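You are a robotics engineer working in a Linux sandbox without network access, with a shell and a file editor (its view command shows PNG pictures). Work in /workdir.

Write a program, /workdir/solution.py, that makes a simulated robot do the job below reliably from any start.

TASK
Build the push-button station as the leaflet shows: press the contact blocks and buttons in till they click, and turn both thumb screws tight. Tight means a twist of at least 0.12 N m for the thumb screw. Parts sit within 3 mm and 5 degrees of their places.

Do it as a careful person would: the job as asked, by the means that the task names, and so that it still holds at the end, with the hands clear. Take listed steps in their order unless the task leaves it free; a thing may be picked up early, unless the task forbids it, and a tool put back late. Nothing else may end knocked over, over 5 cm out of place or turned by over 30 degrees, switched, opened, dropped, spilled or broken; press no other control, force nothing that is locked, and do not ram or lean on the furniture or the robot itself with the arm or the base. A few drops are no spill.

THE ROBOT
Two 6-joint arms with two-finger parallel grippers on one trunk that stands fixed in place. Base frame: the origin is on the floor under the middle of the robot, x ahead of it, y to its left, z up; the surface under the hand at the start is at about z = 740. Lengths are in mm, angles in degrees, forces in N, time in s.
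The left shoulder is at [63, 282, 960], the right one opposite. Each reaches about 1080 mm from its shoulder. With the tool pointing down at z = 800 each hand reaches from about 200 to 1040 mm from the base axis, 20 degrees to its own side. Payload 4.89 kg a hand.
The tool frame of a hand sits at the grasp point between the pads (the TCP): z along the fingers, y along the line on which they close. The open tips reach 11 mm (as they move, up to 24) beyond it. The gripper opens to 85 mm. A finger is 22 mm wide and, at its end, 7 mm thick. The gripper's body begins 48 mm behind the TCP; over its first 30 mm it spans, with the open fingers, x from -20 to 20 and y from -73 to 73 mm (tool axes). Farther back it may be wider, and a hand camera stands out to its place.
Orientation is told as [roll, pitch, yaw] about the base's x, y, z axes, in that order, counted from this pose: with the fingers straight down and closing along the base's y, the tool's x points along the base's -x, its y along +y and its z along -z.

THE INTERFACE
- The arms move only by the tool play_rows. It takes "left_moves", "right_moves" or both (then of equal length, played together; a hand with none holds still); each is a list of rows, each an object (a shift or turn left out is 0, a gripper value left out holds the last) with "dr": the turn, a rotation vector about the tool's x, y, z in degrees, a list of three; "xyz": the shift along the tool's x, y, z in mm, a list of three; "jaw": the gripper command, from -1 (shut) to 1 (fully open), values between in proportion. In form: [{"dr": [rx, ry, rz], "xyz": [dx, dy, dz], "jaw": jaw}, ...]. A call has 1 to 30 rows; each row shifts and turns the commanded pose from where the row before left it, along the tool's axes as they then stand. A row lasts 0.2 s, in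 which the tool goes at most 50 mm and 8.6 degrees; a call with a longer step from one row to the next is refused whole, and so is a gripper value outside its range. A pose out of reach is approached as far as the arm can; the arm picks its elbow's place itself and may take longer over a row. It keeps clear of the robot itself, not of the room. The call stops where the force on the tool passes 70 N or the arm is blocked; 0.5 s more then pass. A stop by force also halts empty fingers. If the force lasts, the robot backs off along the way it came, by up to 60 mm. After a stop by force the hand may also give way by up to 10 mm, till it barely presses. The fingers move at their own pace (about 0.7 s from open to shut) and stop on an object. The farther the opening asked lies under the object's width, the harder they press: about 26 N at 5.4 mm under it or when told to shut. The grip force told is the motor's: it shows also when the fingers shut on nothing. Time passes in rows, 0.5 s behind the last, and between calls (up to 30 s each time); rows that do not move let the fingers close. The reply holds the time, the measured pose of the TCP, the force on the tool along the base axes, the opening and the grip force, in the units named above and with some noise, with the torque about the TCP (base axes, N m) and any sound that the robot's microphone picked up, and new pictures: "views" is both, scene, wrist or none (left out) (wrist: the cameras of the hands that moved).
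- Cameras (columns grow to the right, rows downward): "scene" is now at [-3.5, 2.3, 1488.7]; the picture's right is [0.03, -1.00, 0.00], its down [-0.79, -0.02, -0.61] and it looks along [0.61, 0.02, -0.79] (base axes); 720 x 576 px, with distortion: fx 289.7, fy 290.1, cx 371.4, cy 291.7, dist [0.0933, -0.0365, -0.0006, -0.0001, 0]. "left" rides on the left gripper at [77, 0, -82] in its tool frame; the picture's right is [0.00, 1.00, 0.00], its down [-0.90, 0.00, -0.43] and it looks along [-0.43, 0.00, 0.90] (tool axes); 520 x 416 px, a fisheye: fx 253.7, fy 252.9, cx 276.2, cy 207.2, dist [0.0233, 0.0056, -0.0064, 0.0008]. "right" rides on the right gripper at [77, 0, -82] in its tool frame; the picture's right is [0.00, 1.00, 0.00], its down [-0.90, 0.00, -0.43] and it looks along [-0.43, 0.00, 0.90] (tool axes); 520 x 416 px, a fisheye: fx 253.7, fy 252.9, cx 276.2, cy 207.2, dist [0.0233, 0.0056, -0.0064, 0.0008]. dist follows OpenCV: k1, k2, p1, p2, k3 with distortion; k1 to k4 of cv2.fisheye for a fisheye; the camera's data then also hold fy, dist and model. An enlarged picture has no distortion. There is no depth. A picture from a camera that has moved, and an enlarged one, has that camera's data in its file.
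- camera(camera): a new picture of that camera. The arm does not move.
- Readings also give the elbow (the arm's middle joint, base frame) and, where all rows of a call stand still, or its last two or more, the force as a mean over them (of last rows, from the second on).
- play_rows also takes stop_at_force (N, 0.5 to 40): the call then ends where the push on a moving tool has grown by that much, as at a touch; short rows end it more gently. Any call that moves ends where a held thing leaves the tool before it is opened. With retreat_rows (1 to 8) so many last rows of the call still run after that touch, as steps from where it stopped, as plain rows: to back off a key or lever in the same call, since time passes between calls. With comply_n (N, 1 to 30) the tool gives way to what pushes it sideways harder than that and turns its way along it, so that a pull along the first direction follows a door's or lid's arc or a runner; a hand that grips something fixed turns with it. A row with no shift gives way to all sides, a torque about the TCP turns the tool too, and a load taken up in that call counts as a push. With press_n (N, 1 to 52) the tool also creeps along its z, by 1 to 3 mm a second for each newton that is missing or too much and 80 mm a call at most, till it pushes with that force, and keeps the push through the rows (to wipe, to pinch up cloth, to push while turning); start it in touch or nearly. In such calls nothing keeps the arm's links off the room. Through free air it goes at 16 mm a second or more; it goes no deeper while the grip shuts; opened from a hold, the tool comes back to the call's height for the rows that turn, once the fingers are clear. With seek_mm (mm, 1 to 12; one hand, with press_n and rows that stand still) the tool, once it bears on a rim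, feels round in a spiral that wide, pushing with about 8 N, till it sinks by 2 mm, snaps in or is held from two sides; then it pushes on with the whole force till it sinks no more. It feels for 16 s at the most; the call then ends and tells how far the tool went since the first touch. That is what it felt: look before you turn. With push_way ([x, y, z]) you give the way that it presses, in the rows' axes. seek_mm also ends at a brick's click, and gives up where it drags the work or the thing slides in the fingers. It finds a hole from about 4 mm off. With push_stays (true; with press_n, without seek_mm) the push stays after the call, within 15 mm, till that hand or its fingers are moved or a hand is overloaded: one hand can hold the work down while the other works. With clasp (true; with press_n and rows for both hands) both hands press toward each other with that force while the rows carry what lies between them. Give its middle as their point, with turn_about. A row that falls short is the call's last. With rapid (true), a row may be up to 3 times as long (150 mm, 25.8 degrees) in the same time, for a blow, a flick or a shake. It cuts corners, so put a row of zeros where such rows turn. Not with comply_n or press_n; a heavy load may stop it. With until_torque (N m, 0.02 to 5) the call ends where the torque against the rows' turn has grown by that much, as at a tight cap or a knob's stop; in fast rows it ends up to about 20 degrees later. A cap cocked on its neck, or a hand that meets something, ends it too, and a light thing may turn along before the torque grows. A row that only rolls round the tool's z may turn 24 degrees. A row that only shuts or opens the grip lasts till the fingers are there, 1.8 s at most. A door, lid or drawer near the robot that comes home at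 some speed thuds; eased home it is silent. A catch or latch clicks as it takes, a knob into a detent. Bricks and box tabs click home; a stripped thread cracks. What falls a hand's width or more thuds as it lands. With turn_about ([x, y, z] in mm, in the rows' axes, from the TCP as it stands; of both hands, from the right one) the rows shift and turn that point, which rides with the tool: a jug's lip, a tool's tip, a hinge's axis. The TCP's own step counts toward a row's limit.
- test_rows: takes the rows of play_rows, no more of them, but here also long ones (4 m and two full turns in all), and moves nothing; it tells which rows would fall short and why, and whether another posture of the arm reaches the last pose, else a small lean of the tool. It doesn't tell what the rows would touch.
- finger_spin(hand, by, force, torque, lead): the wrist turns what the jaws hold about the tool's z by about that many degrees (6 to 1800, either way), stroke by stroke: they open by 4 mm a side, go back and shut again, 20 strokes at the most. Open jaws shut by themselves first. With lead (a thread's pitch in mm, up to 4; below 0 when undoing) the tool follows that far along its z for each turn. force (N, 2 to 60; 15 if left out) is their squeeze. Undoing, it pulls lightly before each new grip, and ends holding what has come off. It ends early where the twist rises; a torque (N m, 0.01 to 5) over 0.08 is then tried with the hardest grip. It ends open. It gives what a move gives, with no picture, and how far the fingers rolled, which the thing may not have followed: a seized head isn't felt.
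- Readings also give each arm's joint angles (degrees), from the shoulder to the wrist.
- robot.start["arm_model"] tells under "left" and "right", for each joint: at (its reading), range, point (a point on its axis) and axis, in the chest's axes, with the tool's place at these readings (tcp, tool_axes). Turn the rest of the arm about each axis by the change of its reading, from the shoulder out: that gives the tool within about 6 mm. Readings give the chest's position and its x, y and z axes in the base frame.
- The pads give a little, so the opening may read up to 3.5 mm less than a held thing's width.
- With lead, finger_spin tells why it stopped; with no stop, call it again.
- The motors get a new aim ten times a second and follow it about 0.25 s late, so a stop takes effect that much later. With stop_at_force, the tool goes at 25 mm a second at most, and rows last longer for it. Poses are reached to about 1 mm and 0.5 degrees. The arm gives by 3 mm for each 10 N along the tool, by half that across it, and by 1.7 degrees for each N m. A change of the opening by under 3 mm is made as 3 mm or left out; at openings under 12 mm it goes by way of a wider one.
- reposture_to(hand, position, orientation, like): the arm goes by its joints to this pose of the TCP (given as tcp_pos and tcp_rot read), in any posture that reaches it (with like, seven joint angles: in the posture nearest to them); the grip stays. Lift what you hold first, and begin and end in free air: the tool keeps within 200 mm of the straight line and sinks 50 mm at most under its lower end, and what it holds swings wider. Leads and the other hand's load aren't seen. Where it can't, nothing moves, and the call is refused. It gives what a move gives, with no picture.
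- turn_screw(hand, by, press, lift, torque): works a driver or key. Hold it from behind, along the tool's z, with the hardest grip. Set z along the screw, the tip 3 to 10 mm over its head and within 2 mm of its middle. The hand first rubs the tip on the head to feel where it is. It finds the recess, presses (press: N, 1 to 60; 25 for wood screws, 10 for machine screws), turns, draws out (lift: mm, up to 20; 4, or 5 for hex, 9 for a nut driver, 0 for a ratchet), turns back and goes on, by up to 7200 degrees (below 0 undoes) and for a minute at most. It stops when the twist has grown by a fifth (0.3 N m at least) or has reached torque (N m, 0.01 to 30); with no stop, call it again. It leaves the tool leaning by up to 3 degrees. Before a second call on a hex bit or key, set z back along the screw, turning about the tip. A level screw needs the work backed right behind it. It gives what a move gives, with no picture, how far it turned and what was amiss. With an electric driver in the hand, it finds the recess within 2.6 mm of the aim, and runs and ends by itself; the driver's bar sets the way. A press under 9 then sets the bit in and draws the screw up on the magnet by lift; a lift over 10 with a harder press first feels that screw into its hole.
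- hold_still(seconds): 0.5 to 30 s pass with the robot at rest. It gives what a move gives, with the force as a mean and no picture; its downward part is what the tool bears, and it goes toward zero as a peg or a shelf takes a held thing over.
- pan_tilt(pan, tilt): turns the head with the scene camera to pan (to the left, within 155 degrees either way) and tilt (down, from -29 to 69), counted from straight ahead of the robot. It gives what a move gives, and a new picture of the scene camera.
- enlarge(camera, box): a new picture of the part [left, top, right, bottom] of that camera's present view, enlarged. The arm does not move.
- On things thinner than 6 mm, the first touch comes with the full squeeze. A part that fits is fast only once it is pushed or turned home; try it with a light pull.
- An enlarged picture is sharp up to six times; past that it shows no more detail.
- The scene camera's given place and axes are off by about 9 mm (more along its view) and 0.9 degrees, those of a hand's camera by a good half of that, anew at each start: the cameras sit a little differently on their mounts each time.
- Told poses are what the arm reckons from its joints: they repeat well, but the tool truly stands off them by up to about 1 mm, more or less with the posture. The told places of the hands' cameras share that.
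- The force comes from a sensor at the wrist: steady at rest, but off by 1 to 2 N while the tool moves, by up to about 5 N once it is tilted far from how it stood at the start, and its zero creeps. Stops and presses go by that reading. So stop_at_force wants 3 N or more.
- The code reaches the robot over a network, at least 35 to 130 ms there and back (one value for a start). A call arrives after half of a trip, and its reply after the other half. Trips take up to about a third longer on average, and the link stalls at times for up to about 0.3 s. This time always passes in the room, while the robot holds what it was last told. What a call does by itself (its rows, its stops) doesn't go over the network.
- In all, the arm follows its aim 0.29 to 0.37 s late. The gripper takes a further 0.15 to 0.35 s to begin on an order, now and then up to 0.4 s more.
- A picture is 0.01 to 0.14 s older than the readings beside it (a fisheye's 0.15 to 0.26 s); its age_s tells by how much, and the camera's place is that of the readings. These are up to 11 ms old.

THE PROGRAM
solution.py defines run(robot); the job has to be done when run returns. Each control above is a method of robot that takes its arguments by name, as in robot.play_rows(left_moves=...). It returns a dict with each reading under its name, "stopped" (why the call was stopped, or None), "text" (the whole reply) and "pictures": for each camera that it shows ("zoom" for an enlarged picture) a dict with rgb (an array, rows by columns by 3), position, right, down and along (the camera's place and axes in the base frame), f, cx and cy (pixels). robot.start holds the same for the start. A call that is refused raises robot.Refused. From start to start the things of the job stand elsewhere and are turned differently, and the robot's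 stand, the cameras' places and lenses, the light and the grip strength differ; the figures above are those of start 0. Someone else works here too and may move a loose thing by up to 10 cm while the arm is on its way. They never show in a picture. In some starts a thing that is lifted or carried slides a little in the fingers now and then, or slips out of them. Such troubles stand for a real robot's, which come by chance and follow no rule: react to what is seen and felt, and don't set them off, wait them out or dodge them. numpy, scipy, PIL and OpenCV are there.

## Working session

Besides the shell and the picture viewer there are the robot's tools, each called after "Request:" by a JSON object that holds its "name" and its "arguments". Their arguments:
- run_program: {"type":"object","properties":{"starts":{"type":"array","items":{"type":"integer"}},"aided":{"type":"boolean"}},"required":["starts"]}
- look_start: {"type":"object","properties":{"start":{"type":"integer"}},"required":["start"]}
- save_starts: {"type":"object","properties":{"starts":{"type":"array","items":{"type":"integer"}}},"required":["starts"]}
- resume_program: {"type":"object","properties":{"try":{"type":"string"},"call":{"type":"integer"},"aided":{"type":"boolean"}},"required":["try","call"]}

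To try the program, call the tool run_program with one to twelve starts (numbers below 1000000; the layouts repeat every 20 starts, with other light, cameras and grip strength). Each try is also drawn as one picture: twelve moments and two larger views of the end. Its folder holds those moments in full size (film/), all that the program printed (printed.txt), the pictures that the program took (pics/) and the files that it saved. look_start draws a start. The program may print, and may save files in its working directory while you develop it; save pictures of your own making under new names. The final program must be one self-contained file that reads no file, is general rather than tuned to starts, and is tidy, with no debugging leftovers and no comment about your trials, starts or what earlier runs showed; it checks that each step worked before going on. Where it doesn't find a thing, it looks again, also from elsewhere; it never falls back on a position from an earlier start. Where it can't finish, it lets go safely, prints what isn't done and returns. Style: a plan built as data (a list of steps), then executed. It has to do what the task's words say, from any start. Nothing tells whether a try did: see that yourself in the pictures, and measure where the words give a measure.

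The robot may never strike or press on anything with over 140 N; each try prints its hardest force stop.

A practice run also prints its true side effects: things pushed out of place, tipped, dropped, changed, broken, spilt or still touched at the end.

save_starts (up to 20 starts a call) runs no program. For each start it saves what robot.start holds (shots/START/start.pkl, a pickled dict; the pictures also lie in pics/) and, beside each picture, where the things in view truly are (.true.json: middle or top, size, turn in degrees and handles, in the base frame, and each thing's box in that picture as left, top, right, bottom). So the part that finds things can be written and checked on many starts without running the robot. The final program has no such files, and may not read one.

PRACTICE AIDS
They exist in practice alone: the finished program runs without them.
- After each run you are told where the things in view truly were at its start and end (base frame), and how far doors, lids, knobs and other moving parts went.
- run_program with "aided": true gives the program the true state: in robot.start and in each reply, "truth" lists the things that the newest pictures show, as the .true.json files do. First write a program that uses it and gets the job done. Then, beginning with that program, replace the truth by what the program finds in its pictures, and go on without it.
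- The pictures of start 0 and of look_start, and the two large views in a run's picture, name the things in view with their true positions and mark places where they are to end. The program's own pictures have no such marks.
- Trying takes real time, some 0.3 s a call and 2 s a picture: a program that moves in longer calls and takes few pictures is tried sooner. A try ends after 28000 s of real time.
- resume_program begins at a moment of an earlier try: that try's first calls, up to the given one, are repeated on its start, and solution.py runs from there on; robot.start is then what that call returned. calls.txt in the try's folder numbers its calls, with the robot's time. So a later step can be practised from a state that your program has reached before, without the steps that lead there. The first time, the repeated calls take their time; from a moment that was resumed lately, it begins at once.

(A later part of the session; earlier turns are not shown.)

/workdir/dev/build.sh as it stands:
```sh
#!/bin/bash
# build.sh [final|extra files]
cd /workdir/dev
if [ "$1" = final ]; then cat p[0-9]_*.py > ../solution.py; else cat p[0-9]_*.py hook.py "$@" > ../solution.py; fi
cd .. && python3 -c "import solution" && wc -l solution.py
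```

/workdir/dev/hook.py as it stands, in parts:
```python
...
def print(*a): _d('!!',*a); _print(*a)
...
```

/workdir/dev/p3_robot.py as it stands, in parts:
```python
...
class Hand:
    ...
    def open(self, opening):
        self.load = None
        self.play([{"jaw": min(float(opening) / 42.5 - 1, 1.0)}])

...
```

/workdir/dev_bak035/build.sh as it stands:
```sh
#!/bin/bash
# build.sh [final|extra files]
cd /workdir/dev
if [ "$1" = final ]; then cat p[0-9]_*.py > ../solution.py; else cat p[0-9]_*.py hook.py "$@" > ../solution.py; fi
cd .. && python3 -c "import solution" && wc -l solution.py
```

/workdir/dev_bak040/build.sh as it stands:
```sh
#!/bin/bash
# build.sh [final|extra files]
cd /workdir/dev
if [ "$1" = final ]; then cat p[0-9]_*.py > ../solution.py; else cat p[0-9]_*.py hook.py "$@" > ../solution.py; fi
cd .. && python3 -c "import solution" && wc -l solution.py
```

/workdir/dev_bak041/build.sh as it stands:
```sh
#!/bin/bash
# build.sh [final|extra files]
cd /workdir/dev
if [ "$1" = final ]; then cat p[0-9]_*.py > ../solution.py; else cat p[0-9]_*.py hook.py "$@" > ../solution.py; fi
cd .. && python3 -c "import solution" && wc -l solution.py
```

Request:
{"name": "run_program", "arguments": {"starts": [140,261,382,503,624,745,866,987,1108,1229,1350,1471]}}

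```text
start 140: the program ran to its end; ended at 1069 s after 402 calls; force stops 0; side effects: none; picture: runs/041_start140/film.png
truly, at the start (base frame, mm): station base middle [569.0, 43.0, 762.0], turned 98.0 degrees; station lid middle [722.0, -23.0, 753.0], turned 63.0 degrees; contact block middle [398.0, 67.0, 747.0], turned 76.0 degrees; push button middle [483.0, 2.0, 756.0], turned 165.0 degrees; contact block middle [390.0, 140.0, 747.0], turned 94.0 degrees; push button middle [593.0, -217.0, 756.0], turned -136.0 degrees; contact block middle [532.0, 277.0, 747.0], turned -151.0 degrees; push button middle [699.0, -268.0, 756.0], turned 133.0 degrees; contact block middle [444.0, 257.0, 747.0], turned 6.0 degrees; mushroom button middle [450.0, -248.0, 762.0], turned -17.0 degrees; thumb screw middle [769.0, 222.0, 759.0], turned 100.0 degrees; thumb screw middle [777.0, 173.0, 759.0], turned 100.0 degrees; screw stand middle [773.0, 198.0, 750.0], turned -80.0 degrees; leaflet middle [914.0, -14.0, 873.0], turned -91.0 degrees
truly, at the end (base frame, mm): station base middle [568.0, 37.0, 762.0], turned 98.0 degrees; station lid middle [567.0, 46.0, 775.0], turned 98.0 degrees; contact block middle [575.0, -17.0, 758.0], turned 98.0 degrees; push button middle [575.0, -17.0, 791.0], turned -132.0 degrees; contact block middle [569.0, 25.0, 758.0], turned 98.0 degrees; push button middle [570.0, 25.0, 791.0], turned -65.0 degrees; contact block middle [564.0, 66.0, 758.0], turned 98.0 degrees; push button middle [564.0, 66.0, 791.0], turned 72.0 degrees; contact block middle [558.0, 108.0, 758.0], turned 98.0 degrees; mushroom button middle [558.0, 108.0, 796.0], turned -78.0 degrees; thumb screw middle [553.0, 147.0, 787.0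], turned 86.0 degrees; thumb screw middle [580.0, -56.0, 787.0], turned 96.0 degrees
second green contact block: the green block did not go in
The station is built.

start 261: the program ran to its end; ended at 1329 s after 500 calls; force stops 0; side effects: none; picture: runs/041_start261/film.png
truly, at the start (base frame, mm): station base middle [478.0, 136.0, 762.0], turned -160.0 degrees; station lid middle [641.0, -153.0, 753.0], turned -117.0 degrees; contact block middle [489.0, -52.0, 747.0], turned -70.0 degrees; push button middle [409.0, -199.0, 756.0], turned 112.0 degrees; contact block middle [602.0, 319.0, 747.0], turned 107.0 degrees; push button middle [403.0, -106.0, 756.0], turned 141.0 degrees; contact block middle [479.0, 267.0, 747.0], turned 2.0 degrees; push button middle [554.0, 21.0, 756.0], turned -174.0 degrees; contact block middle [435.0, 317.0, 747.0], turned -99.0 degrees; mushroom button middle [503.0, -115.0, 762.0], turned -72.0 degrees; thumb screw middle [713.0, 218.0, 759.0], turned 68.0 degrees; thumb screw middle [694.0, 172.0, 759.0], turned 68.0 degrees; screw stand middle [704.0, 195.0, 750.0], turned -112.0 degrees; shipping label middle [613.0, -530.0, 815.0], turned -90.0 degrees; leaflet middle [864.0, -47.0, 873.0], turned -92.0 degrees; label feeder middle [651.0, -530.0, 777.0], turned -90.0 degrees
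truly, at the end (base frame, mm): station base middle [470.0, 132.0, 762.0], turned -158.0 degrees; station lid middle [462.0, 129.0, 775.0], turned -158.0 degrees; contact block middle [521.0, 153.0, 758.0], turned -159.0 degrees; push button middle [521.0, 152.0, 791.0], turned 103.0 degrees; contact block middle [443.0, 121.0, 758.0], turned 22.0 degrees; push button middle [482.0, 137.0, 791.0], turned 163.0 degrees; contact block middle [482.0, 137.0, 758.0], turned 22.0 degrees; push button middle [443.0, 121.0, 791.0], turned 176.0 degrees; contact block middle [404.0, 105.0, 758.0], turned 22.0 degrees; mushroom button middle [404.0, 105.0, 796.0], turned -66.0 degrees; thumb screw middle [368.0, 91.0, 787.0], turned 71.0 degrees; thumb screw middle [557.0, 167.0, 787.0], turned 36.0 degrees
first green contact block: the green block slipped out of the right hand
red contact block: the red block slipped out of the left hand
The station is built.

start 382: the program ran to its end; ended at 1034 s after 398 calls; force stops 0; side effects: none; picture: runs/041_start382/film.png
truly, at the start (base frame, mm): station base middle [525.0, 35.0, 762.0], turned -91.0 degrees; station lid middle [400.0, -60.0, 753.0], turned 115.0 degrees; contact block middle [646.0, 74.0, 747.0], turned -105.0 degrees; push button middle [612.0, -20.0, 756.0], turned 147.0 degrees; contact block middle [540.0, 389.0, 747.0], turned -59.0 degrees; push button middle [491.0, -336.0, 756.0], turned 139.0 degrees; contact block middle [622.0, 150.0, 747.0], turned -65.0 degrees; push button middle [523.0, -258.0, 756.0], turned 81.0 degrees; contact block middle [528.0, 246.0, 747.0], turned -27.0 degrees; mushroom button middle [344.0, -311.0, 762.0], turned -146.0 degrees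; thumb screw middle [655.0, 334.0, 759.0], turned 58.0 degrees; thumb screw middle [629.0, 291.0, 759.0], turned 58.0 degrees; screw stand middle [642.0, 313.0, 750.0], turned -122.0 degrees; shipping label middle [613.0, -530.0, 815.0], turned -90.0 degrees; leaflet middle [843.0, -2.0, 873.0], turned -84.0 degrees; label feeder middle [651.0, -530.0, 777.0], turned -90.0 degrees
truly, at the end (base frame, mm): station base middle [525.0, 36.0, 762.0], turned -91.0 degrees; station lid middle [525.0, 27.0, 775.0], turned -90.0 degrees; contact block middle [526.0, 91.0, 758.0], turned 90.0 degrees; push button middle [525.0, 90.0, 791.0], turned 107.0 degrees; contact block middle [525.0, 7.0, 758.0], turned 89.0 degrees; push button middle [525.0, 48.0, 791.0], turned 85.0 degrees; contact block middle [525.0, 49.0, 758.0], turned 89.0 degrees; push button middle [525.0, 6.0, 791.0], turned 149.0 degrees; contact block middle [524.0, -35.0, 758.0], turned 90.0 degrees; mushroom button middle [524.0, -36.0, 796.0], turned -76.0 degrees; thumb screw middle [524.0, -74.0, 787.0], turned 40.0 degrees; thumb screw middle [526.0, 130.0, 787.0], turned 41.0 degrees
The station is built.

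start 503: the program ran to its end; ended at 1051 s after 402 calls; force stops 0; side effects: none; picture: runs/041_start503/film.png
truly, at the start (base frame, mm): station base middle [601.0, -58.0, 762.0], turned -174.0 degrees; station lid middle [642.0, -261.0, 753.0], turned 164.0 degrees; contact block middle [482.0, 332.0, 747.0], turned -107.0 degrees; push button middle [417.0, -201.0, 756.0], turned -40.0 degrees; contact block middle [661.0, 173.0, 747.0], turned 52.0 degrees; push button middle [418.0, -106.0, 756.0], turned 174.0 degrees; contact block middle [482.0, 116.0, 747.0], turned -173.0 degrees; push button middle [431.0, -52.0, 756.0], turned 83.0 degrees; contact block middle [735.0, 93.0, 747.0], turned -104.0 degrees; mushroom button middle [395.0, -394.0, 762.0], turned 27.0 degrees; thumb screw middle [644.0, 95.0, 759.0], turned 119.0 degrees; thumb screw middle [668.0, 51.0, 759.0], turned 119.0 degrees; shipping label middle [663.0, -630.0, 815.0], turned -90.0 degrees; screw stand middle [656.0, 73.0, 750.0], turned -61.0 degrees; label feeder middle [701.0, -630.0, 777.0], turned -90.0 degrees; wrist camera middle [553.0, -620.0, 758.0], turned -86.0 degrees
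truly, at the end (base frame, mm): station base middle [594.0, -63.0, 762.0], turned -175.0 degrees; station lid middle [586.0, -64.0, 775.0], turned -175.0 degrees; contact block middle [565.0, -65.0, 758.0], turned 4.0 degrees; push button middle [649.0, -59.0, 791.0], turned -49.0 degrees; contact block middle [607.0, -62.0, 758.0], turned 5.0 degrees; push button middle [607.0, -62.0, 791.0], turned 176.0 degrees; contact block middle [649.0, -58.0, 758.0], turned 5.0 degrees; push button middle [565.0, -65.0, 791.0], turned 81.0 degrees; contact block middle [523.0, -69.0, 758.0], turned 4.0 degrees; mushroom button middle [523.0, -69.0, 796.0], turned 27.0 degrees; thumb screw middle [484.0, -72.0, 787.0], turned 118.0 degrees; thumb screw middle [687.0, -55.0, 787.0], turned 117.0 degrees
The station is built.

start 624: the program ran to its end; ended at 1298 s after 508 calls; force stops 0; side effects: none; picture: runs/041_start624/film.png
truly, at the start (base frame, mm): station base middle [582.0, 70.0, 762.0], turned -92.0 degrees; station lid middle [742.0, 202.0, 753.0], turned -86.0 degrees; contact block middle [672.0, -9.0, 747.0], turned -91.0 degrees; push button middle [540.0, -203.0, 756.0], turned 111.0 degrees; contact block middle [501.0, 337.0, 747.0], turned -37.0 degrees; push button middle [499.0, 26.0, 756.0], turned -150.0 degrees; contact block middle [399.0, 238.0, 747.0], turned 37.0 degrees; push button middle [671.0, -248.0, 756.0], turned 82.0 degrees; contact block middle [664.0, 308.0, 747.0], turned -87.0 degrees; mushroom button middle [550.0, -141.0, 762.0], turned -98.0 degrees; thumb screw middle [604.0, 295.0, 759.0], turned 74.0 degrees; thumb screw middle [590.0, 247.0, 759.0], turned 74.0 degrees; screw stand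 middle [597.0, 271.0, 750.0], turned -106.0 degrees; shipping label middle [663.0, -480.0, 815.0], turned -90.0 degrees; wrist camera middle [553.0, -470.0, 758.0], turned -86.0 degrees; stick box middle [440.0, -425.0, 754.0], turned -90.0 degrees
truly, at the end (base frame, mm): station base middle [574.0, 51.0, 762.0], turned -94.0 degrees; station lid middle [573.0, 42.0, 775.0], turned -94.0 degrees; contact block middle [578.0, 105.0, 758.0], turned -94.0 degrees; push button middle [577.0, 105.0, 791.0], turned 168.0 degrees; contact block middle [572.0, 21.0, 758.0], turned 86.0 degrees; push button middle [575.0, 63.0, 791.0], turned -94.0 degrees; contact block middle [575.0, 63.0, 758.0], turned 86.0 degrees; push button middle [572.0, 21.0, 791.0], turned 149.0 degrees; contact block middle [570.0, -21.0, 758.0], turned 86.0 degrees; mushroom button middle [569.0, -21.0, 796.0], turned -41.0 degrees; thumb screw middle [567.0, -59.0, 787.0], turned 52.0 degrees; thumb screw middle [580.0, 144.0, 787.0], turned 47.0 degrees
second green contact block: the green block did not go in
second green contact block: the green block did not go in
second green contact block: the green block did not go in
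third green contact block: the green block did not go in
third green contact block: the green block did not go in
third green contact block: the green block did not go in
The station is built.

start 745: the program ran to its end; ended at 1076 s after 398 calls; force stops 0; side effects: none; picture: runs/041_start745/film.png
truly, at the start (base frame, mm): station base middle [458.0, 19.0, 762.0], turned -88.0 degrees; station lid middle [584.0, 50.0, 753.0], turned -112.0 degrees; contact block middle [371.0, 144.0, 747.0], turned -65.0 degrees; push button middle [491.0, -276.0, 756.0], turned 74.0 degrees; contact block middle [623.0, 258.0, 747.0], turned 31.0 degrees; push button middle [384.0, -432.0, 756.0], turned 136.0 degrees; contact block middle [355.0, 74.0, 747.0], turned 83.0 degrees; push button middle [380.0, 8.0, 756.0], turned -43.0 degrees; contact block middle [343.0, 316.0, 747.0], turned 63.0 degrees; mushroom button middle [406.0, -141.0, 762.0], turned -1.0 degrees; thumb screw middle [510.0, 306.0, 759.0], turned 114.0 degrees; thumb screw middle [531.0, 260.0, 759.0], turned 114.0 degrees; leaflet middle [787.0, 100.0, 873.0], turned -91.0 degrees; shipping label middle [563.0, -580.0, 815.0], turned -90.0 degrees; screw stand middle [521.0, 283.0, 750.0], turned -66.0 degrees; label feeder middle [601.0, -580.0, 777.0], turned -90.0 degrees
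truly, at the end (base frame, mm): station base middle [453.0, 18.0, 762.0], turned -88.0 degrees; station lid middle [453.0, 9.0, 775.0], turned -89.0 degrees; contact block middle [453.0, 30.0, 758.0], turned 92.0 degrees; push button middle [452.0, 72.0, 791.0], turned 5.0 degrees; contact block middle [454.0, -12.0, 758.0], turned 92.0 degrees; push button middle [453.0, 30.0, 791.0], turned -173.0 degrees; contact block middle [452.0, 72.0, 758.0], turned 93.0 degrees; push button middle [454.0, -12.0, 791.0], turned 13.0 degrees; contact block middle [455.0, -54.0, 758.0], turned 92.0 degrees; mushroom button middle [455.0, -54.0, 796.0], turned 58.0 degrees; thumb screw middle [456.0, -93.0, 787.0], turned 99.0 degrees; thumb screw middle [451.0, 111.0, 787.0], turned 101.0 degrees
The station is built.

start 866: the program ran to its end; ended at 1126 s after 400 calls; force stops 0; side effects: none; picture: runs/041_start866/film.png
truly, at the start (base frame, mm): station base middle [708.0, -278.0, 762.0], turned 174.0 degrees; station lid middle [701.0, -93.0, 753.0], turned 83.0 degrees; contact block middle [548.0, 12.0, 747.0], turned 73.0 degrees; push button middle [465.0, -146.0, 756.0], turned -95.0 degrees; contact block middle [513.0, 271.0, 747.0], turned 109.0 degrees; push button middle [658.0, -366.0, 756.0], turned -116.0 degrees; contact block middle [686.0, 79.0, 747.0], turned 61.0 degrees; push button middle [584.0, -88.0, 756.0], turned -96.0 degrees; contact block middle [590.0, 304.0, 747.0], turned -13.0 degrees; mushroom button middle [544.0, -425.0, 762.0], turned 109.0 degrees; thumb screw middle [724.0, 216.0, 759.0], turned 91.0 degrees; thumb screw middle [724.0, 166.0, 759.0], turned 91.0 degrees; stick box middle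 [490.0, -525.0, 754.0], turned -90.0 degrees; sensor box middle [490.0, -618.0, 758.0], turned -90.0 degrees; wrist camera middle [603.0, -570.0, 758.0], turned -86.0 degrees; screw stand middle [724.0, 191.0, 750.0], turned -89.0 degrees
truly, at the end (base frame, mm): station base middle [697.0, -280.0, 762.0], turned 176.0 degrees; station lid middle [689.0, -280.0, 775.0], turned 176.0 degrees; contact block middle [751.0, -284.0, 758.0], turned 176.0 degrees; push button middle [752.0, -284.0, 791.0], turned -97.0 degrees; contact block middle [668.0, -278.0, 758.0], turned 176.0 degrees; push button middle [710.0, -281.0, 791.0], turned -113.0 degrees; contact block middle [710.0, -281.0, 758.0], turned 176.0 degrees; push button middle [668.0, -278.0, 791.0], turned -90.0 degrees; contact block middle [626.0, -275.0, 758.0], turned 176.0 degrees; mushroom button middle [626.0, -276.0, 796.0], turned 100.0 degrees; thumb screw middle [587.0, -273.0, 787.0], turned 70.0 degrees; thumb screw middle [790.0, -287.0, 787.0], turned 83.0 degrees
The station is built.

start 987: the program ran to its end; ended at 1132 s after 436 calls; force stops 0; side effects: none; picture: runs/041_start987/film.png
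truly, at the start (base frame, mm): station base middle [430.0, 265.0, 762.0], turned -107.0 degrees; station lid middle [621.0, 68.0, 753.0], turned -85.0 degrees; contact block middle [703.0, 316.0, 747.0], turned 73.0 degrees; push button middle [534.0, -379.0, 756.0], turned 22.0 degrees; contact block middle [619.0, 285.0, 747.0], turned 82.0 degrees; push button middle [419.0, -51.0, 756.0], turned -8.0 degrees; contact block middle [296.0, 44.0, 747.0], turned 131.0 degrees; push button middle [303.0, 177.0, 756.0], turned 52.0 degrees; contact block middle [318.0, 237.0, 747.0], turned 94.0 degrees; mushroom button middle [456.0, -132.0, 762.0], turned -128.0 degrees; thumb screw middle [555.0, 338.0, 759.0], turned 86.0 degrees; thumb screw middle [552.0, 288.0, 759.0], turned 86.0 degrees; screw stand middle [554.0, 313.0, 750.0], turned -94.0 degrees; shipping label middle [563.0, -530.0, 815.0], turned -90.0 degrees; label feeder middle [601.0, -530.0, 777.0], turned -90.0 degrees; leaflet middle [800.0, -1.0, 873.0], turned -90.0 degrees
truly, at the end (base frame, mm): station base middle [428.0, 262.0, 762.0], turned -108.0 degrees; station lid middle [426.0, 253.0, 775.0], turned -108.0 degrees; contact block middle [419.0, 234.0, 758.0], turned 72.0 degrees; push button middle [445.0, 314.0, 791.0], turned 85.0 degrees; contact block middle [444.0, 314.0, 758.0], turned 72.0 degrees; push button middle [432.0, 273.0, 791.0], turned 65.0 degrees; contact block middle [432.0, 274.0, 758.0], turned 72.0 degrees; push button middle [419.0, 233.0, 791.0], turned 120.0 degrees; contact block middle [406.0, 194.0, 758.0], turned 72.0 degrees; mushroom button middle [407.0, 193.0, 796.0], turned -92.0 degrees; thumb screw middle [395.0, 156.0, 787.0], turned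 75.0 degrees; thumb screw middle [456.0, 351.0, 787.0], turned 41.0 degrees
third green contact block: the fingers met 0 mm instead of the green block
second thumb screw: the thumb screw did not go in
The station is built.

start 1108: the program ran to its end; ended at 1195 s after 486 calls; force stops 0; side effects: none; picture: runs/041_start1108/film.png
truly, at the start (base frame, mm): station base middle [447.0, 61.0, 762.0], turned 85.0 degrees; station lid middle [565.0, -8.0, 753.0], turned 91.0 degrees; contact block middle [648.0, 169.0, 747.0], turned -44.0 degrees; push button middle [373.0, -248.0, 756.0], turned -46.0 degrees; contact block middle [498.0, 366.0, 747.0], turned -75.0 degrees; push button middle [534.0, -382.0, 756.0], turned -82.0 degrees; contact block middle [326.0, 192.0, 747.0], turned 0.0 degrees; push button middle [328.0, -65.0, 756.0], turned -38.0 degrees; contact block middle [597.0, 241.0, 747.0], turned -134.0 degrees; mushroom button middle [574.0, -290.0, 762.0], turned -68.0 degrees; thumb screw middle [525.0, 294.0, 759.0], turned 71.0 degrees; thumb screw middle [509.0, 246.0, 759.0], turned 71.0 degrees; screw stand middle [517.0, 270.0, 750.0], turned -109.0 degrees; leaflet middle [803.0, 49.0, 873.0], turned -89.0 degrees; shipping label middle [563.0, -580.0, 815.0], turned -90.0 degrees; label feeder middle [601.0, -580.0, 777.0], turned -90.0 degrees
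truly, at the end (base frame, mm): station base middle [447.0, 62.0, 762.0], turned 85.0 degrees; station lid middle [448.0, 70.0, 775.0], turned 85.0 degrees; contact block middle [446.0, 49.0, 758.0], turned 84.0 degrees; push button middle [442.0, 7.0, 791.0], turned 6.0 degrees; contact block middle [450.0, 91.0, 758.0], turned 84.0 degrees; push button middle [446.0, 49.0, 791.0], turned -160.0 degrees; contact block middle [442.0, 7.0, 758.0], turned 84.0 degrees; push button middle [450.0, 91.0, 791.0], turned -143.0 degrees; contact block middle [453.0, 133.0, 758.0], turned 84.0 degrees; mushroom button middle [453.0, 133.0, 796.0], turned -3.0 degrees; thumb screw middle [457.0, 172.0, 787.0], turned 44.0 degrees; thumb screw middle [438.0, -31.0, 787.0], turned 54.0 degrees
first green contact block: the green block slipped out of the left hand
blue button: the blue button did not go in
white button: the white button slipped out of the right hand
The station is built.

start 1229: the program ran to its end; ended at 1201 s after 454 calls; force stops 0; side effects: none; picture: runs/041_start1229/film.png
truly, at the start (base frame, mm): station base middle [437.0, -8.0, 762.0], turned -80.0 degrees; station lid middle [629.0, 99.0, 753.0], turned 78.0 degrees; contact block middle [533.0, 185.0, 747.0], turned -56.0 degrees; push button middle [525.0, -16.0, 756.0], turned 131.0 degrees; contact block middle [541.0, 53.0, 747.0], turned 95.0 degrees; push button middle [621.0, -98.0, 756.0], turned -50.0 degrees; contact block middle [469.0, 296.0, 747.0], turned -161.0 degrees; push button middle [365.0, -302.0, 756.0], turned -111.0 degrees; contact block middle [391.0, 268.0, 747.0], turned 90.0 degrees; mushroom button middle [433.0, -209.0, 762.0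], turned 147.0 degrees; thumb screw middle [525.0, 317.0, 759.0], turned 93.0 degrees; thumb screw middle [527.0, 267.0, 759.0], turned 93.0 degrees; leaflet middle [840.0, 171.0, 873.0], turned -98.0 degrees; shipping label middle [613.0, -480.0, 815.0], turned -90.0 degrees; screw stand middle [526.0, 292.0, 750.0], turned -87.0 degrees; label feeder middle [651.0, -480.0, 777.0], turned -90.0 degrees
truly, at the end (base frame, mm): station base middle [436.0, -6.0, 762.0], turned -80.0 degrees; station lid middle [437.0, -15.0, 775.0], turned -80.0 degrees; contact block middle [434.0, 6.0, 758.0], turned 100.0 degrees; push button middle [426.0, 47.0, 791.0], turned 76.0 degrees; contact block middle [427.0, 48.0, 758.0], turned 100.0 degrees; push button middle [433.0, 6.0, 791.0], turned -57.0 degrees; contact block middle [441.0, -35.0, 758.0], turned 100.0 degrees; push button middle [440.0, -36.0, 791.0], turned -175.0 degrees; contact block middle [448.0, -77.0, 758.0], turned 100.0 degrees; mushroom button middle [447.0, -77.0, 796.0], turned 179.0 degrees; thumb screw middle [454.0, -115.0, 787.0], turned 76.0 degrees; thumb screw middle [420.0, 86.0, 787.0], turned 80.0 degrees
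blue button: the blue button slipped out of the right hand
mushroom button: the mushroom button has been moved
The station is built.

start 1350: the program ran to its end; ended at 1070 s after 391 calls; force stops 0; side effects: none; picture: runs/041_start1350/film.png
truly, at the start (base frame, mm): station base middle [351.0, -14.0, 762.0], turned -87.0 degrees; station lid middle [599.0, 8.0, 753.0], turned 74.0 degrees; contact block middle [438.0, 270.0, 747.0], turned -151.0 degrees; push button middle [495.0, -241.0, 756.0], turned -7.0 degrees; contact block middle [746.0, 320.0, 747.0], turned -75.0 degrees; push button middle [467.0, -118.0, 756.0], turned -108.0 degrees; contact block middle [420.0, 169.0, 747.0], turned 133.0 degrees; push button middle [619.0, -223.0, 756.0], turned -125.0 degrees; contact block middle [571.0, 376.0, 747.0], turned 74.0 degrees; mushroom button middle [449.0, 3.0, 762.0], turned -30.0 degrees; thumb screw middle [533.0, 257.0, 759.0], turned 113.0 degrees; thumb screw middle [553.0, 211.0, 759.0], turned 113.0 degrees; screw stand middle [543.0, 234.0, 750.0], turned -67.0 degrees; leaflet middle [813.0, 57.0, 873.0], turned -85.0 degrees; shipping label middle [613.0, -580.0, 815.0], turned -90.0 degrees; label feeder middle [651.0, -580.0, 777.0], turned -90.0 degrees
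truly, at the end (base frame, mm): station base middle [345.0, -14.0, 762.0], turned -87.0 degrees; station lid middle [345.0, -22.0, 775.0], turned -87.0 degrees; contact block middle [344.0, -1.0, 758.0], turned 93.0 degrees; push button middle [342.0, 41.0, 791.0], turned 61.0 degrees; contact block middle [346.0, -43.0, 758.0], turned 93.0 degrees; push button middle [344.0, -1.0, 791.0], turned -48.0 degrees; contact block middle [342.0, 41.0, 758.0], turned 93.0 degrees; push button middle [346.0, -43.0, 791.0], turned -67.0 degrees; contact block middle [348.0, -85.0, 758.0], turned 93.0 degrees; mushroom button middle [348.0, -85.0, 796.0], turned 27.0 degrees; thumb screw middle [350.0, -124.0, 787.0], turned 93.0 degrees; thumb screw middle [340.0, 80.0, 787.0], turned 111.0 degrees
The station is built.

start 1471: the program ran to its end; ended at 1228 s after 483 calls; force stops 0; side effects: none; picture: runs/041_start1471/film.png
truly, at the start (base frame, mm): station base middle [448.0, 86.0, 762.0], turned -85.0 degrees; station lid middle [656.0, -83.0, 753.0], turned -72.0 degrees; contact block middle [506.0, 265.0, 747.0], turned -168.0 degrees; push button middle [543.0, -70.0, 756.0], turned 147.0 degrees; contact block middle [602.0, 91.0, 747.0], turned -86.0 degrees; push button middle [392.0, -132.0, 756.0], turned -43.0 degrees; contact block middle [450.0, 335.0, 747.0], turned -97.0 degrees; push button middle [394.0, -372.0, 756.0], turned 120.0 degrees; contact block middle [648.0, 245.0, 747.0], turned -94.0 degrees; mushroom button middle [409.0, -264.0, 762.0], turned -121.0 degrees; thumb screw middle [638.0, 350.0, 759.0], turned 114.0 degrees; thumb screw middle [659.0, 304.0, 759.0], turned 114.0 degrees; screw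 stand middle [648.0, 327.0, 750.0], turned -66.0 degrees
truly, at the end (base frame, mm): station base middle [446.0, 78.0, 762.0], turned -86.0 degrees; station lid middle [447.0, 70.0, 775.0], turned -86.0 degrees; contact block middle [445.0, 90.0, 758.0], turned 94.0 degrees; push button middle [442.0, 133.0, 791.0], turned 94.0 degrees; contact block middle [442.0, 132.0, 758.0], turned 94.0 degrees; push button middle [445.0, 91.0, 791.0], turned -76.0 degrees; contact block middle [448.0, 49.0, 758.0], turned 94.0 degrees; push button middle [448.0, 49.0, 791.0], turned 68.0 degrees; contact block middle [451.0, 7.0, 758.0], turned -86.0 degrees; mushroom button middle [451.0, 7.0, 796.0], turned 176.0 degrees; thumb screw middle [455.0, -32.0, 787.0], turned 77.0 degrees; thumb screw middle [439.0, 171.0, 787.0], turned 93.0 degrees
red contact block: the red block did not go in
red contact block: the red block did not go in
red contact block: the red block did not go in
The station is built.
```

```bash
cd /workdir; cat dev/endcheck.py; python3 dev/endcheck.py <<'E'
140 568 37 98 567 46 575 -17 575 -17 569 25 570 25 564 66 564 66 558 108 558 108 553 147 580 -56
261 470 132 -158 462 129 521 153 521 152 443 121 482 137 482 137 443 121 404 105 404 105 368 91 557 167
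382 525 36 -91 525 27 526 91 525 90 525 7 525 48 525 49 525 6 524 -35 524 -36 524 -74 526 130
503 594 -63 -175 586 -64 565 -65 649 -59 607 -62 607 -62 649 -58 565 -65 523 -69 523 -69 484 -72 687 -55
624 574 51 -94 573 42 578 105 577 105 572 21 575 63 575 63 572 21 570 -21 569 -21 567 -59 580 144
745 453 18 -88 453 9 453 30 452 72 454 -12 453 30 452 72 454 -12 455 -54 455 -54 456 -93 451 111
866 697 -280 176 689 -280 751 -284 752 -284 668 -278 710 -281 710 -281 668 -278 626 -275 626 -276 587 -273 790 -287
987 428 262 -108 426 253 419 234 445 314 444 314 432 273 432 274 419 233 406 194 407 193 395 156 456 351
1108 447 62 85 448 70 446 49 442 7 450 91 446 49 442 7 450 91 453 133 453 133 457 172 438 -31
1229 436 -6 -80 437 -15 434 6 426 47 427 48 433 6 441 -35 440 -36 448 -77 447 -77 454 -115 420 86
1350 345 -14 -87 345 -22 344 -1 342 41 346 -43 344 -1 342 41 346 -43 348 -85 348 -85 350 -124 340 80
1471 446 78 -86 447 70 445 90 442 133 442 132 445 91 448 49 448 49 451 7 451 7 455 -32 439 171
E
ls runs/041_start624 runs/041_start624/film; python3 - <<'E'
from PIL import Image
im=Image.open('/workdir/runs/041_start624/film.png'); print(im.size)
E
```

```text
# endcheck.py < lines: start bx by yaw | lid xy | then xy of blocks(4) buttons(4) screws(2)
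import sys,numpy as np
for l in sys.stdin:
    v=list(map(float,l.split())); s=int(v[0]); b=np.array(v[1:3]); yaw=v[3]; P=np.array(v[4:]).reshape(-1,2)
    best=None
    for d in np.linspace(-.5,.5,11):
        a=np.radians(yaw+d); u=np.array([np.cos(a),np.sin(a)]); c=b+8.5*u
        places=[c+x*u for x in (0,-63,-21,21,63,-102,102)]
        e=max(min(np.linalg.norm(p-q) for q in places) for p in P); best=e if best is None else min(best,e)
    print(s,len(P),'parts, worst offset %.1f mm'%best)
140 11 parts, worst offset 0.7 mm
261 11 parts, worst offset 0.7 mm
382 11 parts, worst offset 0.7 mm
503 11 parts, worst offset 0.9 mm
624 11 parts, worst offset 0.8 mm
745 11 parts, worst offset 0.6 mm
866 11 parts, worst offset 0.9 mm
987 11 parts, worst offset 1.1 mm
1108 11 parts, worst offset 0.7 mm
1229 11 parts, worst offset 1.3 mm
1350 11 parts, worst offset 0.7 mm
1471 11 parts, worst offset 0.7 mm
runs/041_start624:
calls.txt
film
film.png
pics
printed.txt
solution.py

runs/041_start624/film:
00_0s.png
01_43s.png
02_78s.png
03_123s.png
04_172s.png
05_255s.png
06_333s.png
07_475s.png
08_663s.png
09_1007s.png
10_1128s.png
11_1298s.png
(1280, 1000)
```

View /workdir/runs/041_start624/film.png

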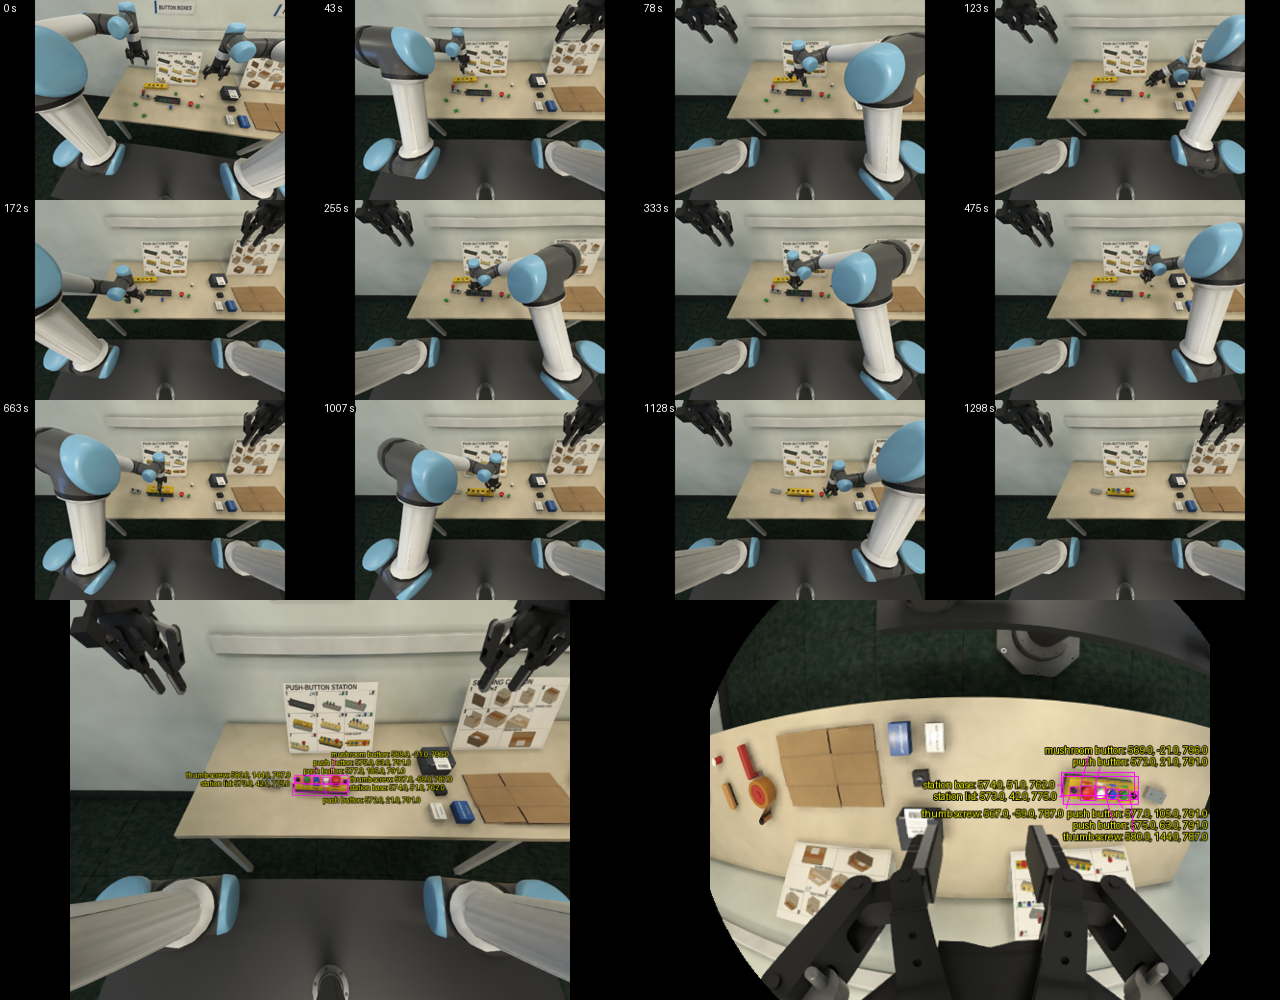

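```bash
cd /workdir; cp /tmp/final_041.py dev_bak041/final_041.py; grep -n "finger_spin" runs/041_start624/calls.txt | cut -c1-300 | head -5; dev/build.sh
```

```text
354:354 795.5 s finger_spin
356:356 856.6 s finger_spin
360:360 892.8 s finger_spin
396:396 1007.2 s finger_spin
399:399 1069.4 s finger_spin
1951 solution.py
```

Request:
{"name": "run_program", "arguments": {"starts": [624,1471], "aided": true}}

```text
start 624: the program ran to its end; ended at 1160 s after 428 calls; force stops 0; side effects: none; picture: runs/042_start624/film.png
truly, at the start (base frame, mm): station base middle [582.0, 70.0, 762.0], turned -92.0 degrees; station lid middle [742.0, 202.0, 753.0], turned -86.0 degrees; contact block middle [672.0, -9.0, 747.0], turned -91.0 degrees; push button middle [540.0, -203.0, 756.0], turned 111.0 degrees; contact block middle [501.0, 337.0, 747.0], turned -37.0 degrees; push button middle [499.0, 26.0, 756.0], turned -150.0 degrees; contact block middle [399.0, 238.0, 747.0], turned 37.0 degrees; push button middle [671.0, -248.0, 756.0], turned 82.0 degrees; contact block middle [664.0, 308.0, 747.0], turned -87.0 degrees; mushroom button middle [550.0, -141.0, 762.0], turned -98.0 degrees; thumb screw middle [604.0, 295.0, 759.0], turned 74.0 degrees; thumb screw middle [590.0, 247.0, 759.0], turned 74.0 degrees; screw stand middle [597.0, 271.0, 750.0], turned -106.0 degrees; shipping label middle [663.0, -480.0, 815.0], turned -90.0 degrees; wrist camera middle [553.0, -470.0, 758.0], turned -86.0 degrees; stick box middle [440.0, -425.0, 754.0], turned -90.0 degrees
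truly, at the end (base frame, mm): station base middle [578.0, 63.0, 762.0], turned -92.0 degrees; station lid middle [578.0, 55.0, 775.0], turned -92.0 degrees; contact block middle [580.0, 118.0, 758.0], turned -92.0 degrees; push button middle [581.0, 117.0, 791.0], turned 150.0 degrees; contact block middle [577.0, 34.0, 758.0], turned 88.0 degrees; push button middle [579.0, 75.0, 791.0], turned -92.0 degrees; contact block middle [579.0, 76.0, 758.0], turned 88.0 degrees; push button middle [577.0, 34.0, 791.0], turned 150.0 degrees; contact block middle [575.0, -8.0, 758.0], turned 88.0 degrees; mushroom button middle [575.0, -8.0, 796.0], turned -113.0 degrees; thumb screw middle [573.0, -47.0, 787.0], turned 48.0 degrees; thumb screw middle [582.0, 157.0, 787.0], turned 49.0 degrees
second green contact block: the green block did not go in
mushroom button: the mushroom button has been moved
The station is built.

start 1471: the program ran to its end; ended at 1258 s after 503 calls; force stops 0; side effects: none; picture: runs/042_start1471/film.png
truly, at the start (base frame, mm): station base middle [448.0, 86.0, 762.0], turned -85.0 degrees; station lid middle [656.0, -83.0, 753.0], turned -72.0 degrees; contact block middle [506.0, 265.0, 747.0], turned -168.0 degrees; push button middle [543.0, -70.0, 756.0], turned 147.0 degrees; contact block middle [602.0, 91.0, 747.0], turned -86.0 degrees; push button middle [392.0, -132.0, 756.0], turned -43.0 degrees; contact block middle [450.0, 335.0, 747.0], turned -97.0 degrees; push button middle [394.0, -372.0, 756.0], turned 120.0 degrees; contact block middle [648.0, 245.0, 747.0], turned -94.0 degrees; mushroom button middle [409.0, -264.0, 762.0], turned -121.0 degrees; thumb screw middle [638.0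, 350.0, 759.0], turned 114.0 degrees; thumb screw middle [659.0, 304.0, 759.0], turned 114.0 degrees; screw stand middle [648.0, 327.0, 750.0], turned -66.0 degrees
truly, at the end (base frame, mm): station base middle [446.0, 85.0, 762.0], turned -85.0 degrees; station lid middle [447.0, 77.0, 775.0], turned -85.0 degrees; contact block middle [445.0, 98.0, 758.0], turned 95.0 degrees; push button middle [441.0, 140.0, 791.0], turned 100.0 degrees; contact block middle [441.0, 140.0, 758.0], turned 94.0 degrees; push button middle [445.0, 98.0, 791.0], turned -76.0 degrees; contact block middle [448.0, 56.0, 758.0], turned 95.0 degrees; push button middle [448.0, 56.0, 791.0], turned 70.0 degrees; contact block middle [452.0, 14.0, 758.0], turned 96.0 degrees; mushroom button middle [452.0, 14.0, 796.0], turned 177.0 degrees; thumb screw middle [455.0, -25.0, 787.0], turned 91.0 degrees; thumb screw middle [438.0, 178.0, 787.0], turned 53.0 degrees
red contact block: the red block came out again
first thumb screw: the thumb screw did not go in
The station is built.
```

```bash
cd /workdir; cp /tmp/final_041.py solution.py; grep -n "did not go in\|came out" runs/042_start624/dbg.txt runs/042_start1471/dbg.txt | cut -c1-200; echo; grep -n "calibrate" runs/042_start624/dbg.txt | cut -c1-250; awk '/carry_out.*first green/{f=1} f' runs/042_start624/dbg.txt | head -60 | cut -c1-220
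```

```text
runs/042_start624/dbg.txt:41:254 v18 !! second green contact block: the green block did not go in
runs/042_start1471/dbg.txt:93:428 v31 !! red contact block: the red block came out again
runs/042_start1471/dbg.txt:158:664 v52 !! first thumb screw: the thumb screw did not go in

2:50 v3 calibrate  left <lid t0 [767.7, 191.3, 753.0] y93.7 s0.64> -> <lid t0 [741.3, 201.1, 753.0] y-85.7 s0.00> [76.6, -3.8, -82.1]/[-20.3, -20.0, 87.6] (13.2s)
3:85 v6 calibrate  right <station t0 [602.4, 50.3, 751.0] y-92.4 s0.95> -> <station t0 [581.9, 62.2, 751.0] y-92.6 s0.00> [75.9, -3.3, -90.2]/[-19.3, -20.3, 88.6] (17.5s)
181 v13 carry_out  first green contact block -> True  (4.8s)
186 v14 survey  -> None <station t0 [581.8, 61.9, 751.0] y-91.6 s0.00> clutter 3615  
191 v15 measure  left <green block t90 [396.7, 240.5, 747.0] y36.2 s0.91> -> <green block t90 [397.4, 236.1, 747.0] y37.4 s0.96>  
201 v16 feel  -> 1.04 [-0.1  0.1  1. ] 
202 v16 take  -> None left green block pass32 31.9 mid[-0.1, 0.0, 20.6] pitch-89.7 lean0 
205 v16 feel  -> 0.24 [-0.2 -0.1  0.1] 
213 v17 check_load left  -> None mid[1.0, -0.0, 19.5] pitch-90.0 s0.73 err[1.7, -0.9, -0.8] truetilt 45 vs 45 
223 v17 feel  -> 0.69 [-0.1 -0.6 -0.4] 
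224 v17 take  -> None right green block fit14 14.1 mid[-0.2, 0.0, 25.0] pitch0.2 lean45 
237 v18 check_load right  -> None mid[-0.2, -0.0, 21.1] pitch0.3 s0.77 err[1.0, 0.6, -2.6] truetilt 0 vs 0 
237 v18 sight_station  -> [582.2, 61.6, 740.1]/[-0.0, -0.0, -92.5] s0.84/0.24/0.35/0.53/0.45 (1.5s)
242 v18 feel  -> 0.52 [0.3 0.1 0.4] 
246 v18    play_rows {'stopped': 'stopped in row 3 (right hand): touch'}
246 v18 feel  -> 9.41 [0.2 0.1 9.4] 
254 v18    play_rows {'stopped': 'stopped in row 2 (right hand): it sank and bears again, or is held from two sides', 'the right tool went since the first touch': [-2.5, -3.7, -3.9]}
254 v18 press right 7 -> None [580.6  79.4 781.1] 
254 v18 !! second green contact block: the green block did not go in
257 v19 check_load right  -> None mid[-0.3, -0.1, 21.7] pitch-0.8 s0.76 err[0.6, -0.4, -1.2] truetilt 0 vs 1 
257 v19 sight_station  -> [580.8, 58.3, 740.1]/[-0.0, -0.0, -92.4] s0.86/0.26/0.35/0.54/0.50 (1.5s)
263 v19 feel  -> 0.18 [ 0.   0.1 -0.1] 
265 v19    play_rows {'stopped': 'stopped in row 4 (right hand): touch'}
265 v19 feel  -> 7.81 [-0.6  0.6  7.8] 
277 v19    play_rows {'stopped': 'stopped in row 2 (right hand): it sank and bears again, or is held from two sides', 'the right tool went since the first touch': [-5.3, -3.5, -2.9]}
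277 v19 press right 7 -> None [575.4  76.3 781.1] 
280 v19    play_rows {'heard': 'snap'}
280 v19 press right 19 -> None [575.6  76.8 780. ] 
283 v19 FITTED green block contact block [-5.7, -3.3, 0.0] tilt 0
283 v19 carry_out  second green contact block -> True  (7.1s)
288 v20 survey  -> None <station t0 [580.8, 58.3, 751.0] y-92.4 s0.00> clutter 3605  (1.0s)
294 v21 measure  left <green block t90 [499.3, 341.3, 747.0] y-39.0 s0.87> -> <green block t90 [499.1, 337.9, 747.0] y-36.2 s0.96>  
303 v22 feel  -> 0.76 [-0.1  0.2  0.7] 
304 v22 take  -> None left green block pass32 31.9 mid[-0.2, 0.0, 20.3] pitch-90.1 lean0 
307 v22 feel  -> 0.23 [-0.1  0.1 -0.2] 
315 v23 check_load left  -> None mid[-0.2, 0.0, 20.9] pitch-91.5 s0.71 err[-0.8, -0.1, 0.6] truetilt 45 vs 47 
326 v23 feel  -> 1.04 [ 0.2 -0.9 -0.4] 
327 v23 take  -> None right green block fit14 14.5 mid[0.3, 0.0, 25.3] pitch0.1 lean47 
342 v24 check_load right  -> None mid[0.2, 0.1, 24.9] pitch-0.1 s0.73 err[-0.5, 0.9, -0.3] truetilt 2 vs 0 
342 v24 sight_station  -> [576.5, 55.8, 740.2]/[-0.0, -0.0, -92.0] s0.86/0.31/0.35/0.46/0.59 
346 v24 feel  -> 0.61 [ 0.3 -0.5  0.1] 
351 v24    play_rows {'stopped': 'stopped in row 5 (right hand): touch'}
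351 v24 feel  -> 6.47 [-0.4 -0.3  6.4] 
362 v24    play_rows {'stopped': 'stopped in row 2 (right hand): it sank and bears again, or is held from two sides', 'the right tool went since the first touch': [0.0, 0.1, -2.6]}
362 v24 press right 7 -> None [575.7  34.6 783.6] 
364 v24    play_rows {'heard': 'snap'}
364 v24 press right 19 -> None [575.5  34.3 782.4] 
368 v24 FITTED green block contact block [-0.8, -0.8, 0.0] tilt 0
368 v24 carry_out  third green contact block -> True  (4.5s)
372 v25 survey  -> None <station t0 [576.5, 55.8, 751.0] y-92.0 s0.00> clutter 3595  (1.0s)
379 v26 measure  left <red block t90 [663.6, 311.4, 747.0] y-87.2 s0.75> -> <red block t90 [663.9, 309.4, 747.0] y-86.7 s0.95>  
389 v27 feel  -> 1.29 [ 0.5  1.1 -0.5] 
391 v27 take  -> None left red block pass32 31.9 mid[-0.9, 0.0, 18.9] pitch-90.1 lean0 
394 v27 feel  -> 0.97 [ 0.6 -0.7 -0.3] 
402 v28 check_load left  -> None mid[-0.9, 0.0, 19.2] pitch-90.8 s0.51 err[0.2, -0.3, 0.1] truetilt 45 vs 46 
411 v28 feel  -> 0.85 [ 0.6 -0.4 -0.5] 
412 v28 take  -> None right red block fit14 14.1 mid[0.6, 0.0, 24.9] pitch0.1 lean46 
424 v29 check_load right  -> None mid[0.3, 0.0, 23.4] pitch0.5 s0.65 err[0.1, 0.6, -1.5] truetilt 1 vs 0 
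424 v29 sight_station  -> [576.9, 55.4, 740.3]/[-0.0, -0.0, -92.2] s0.84/0.30/0.28/0.46/0.52 (1.6s)
429 v29 feel  -> 0.98 [-0.   0.1  1. ] 
432 v29    play_rows {'stopped': 'stopped in row 4 (right hand): touch'}
432 v29 feel  -> 6.87 [-0.2  0.   6.9] 
```

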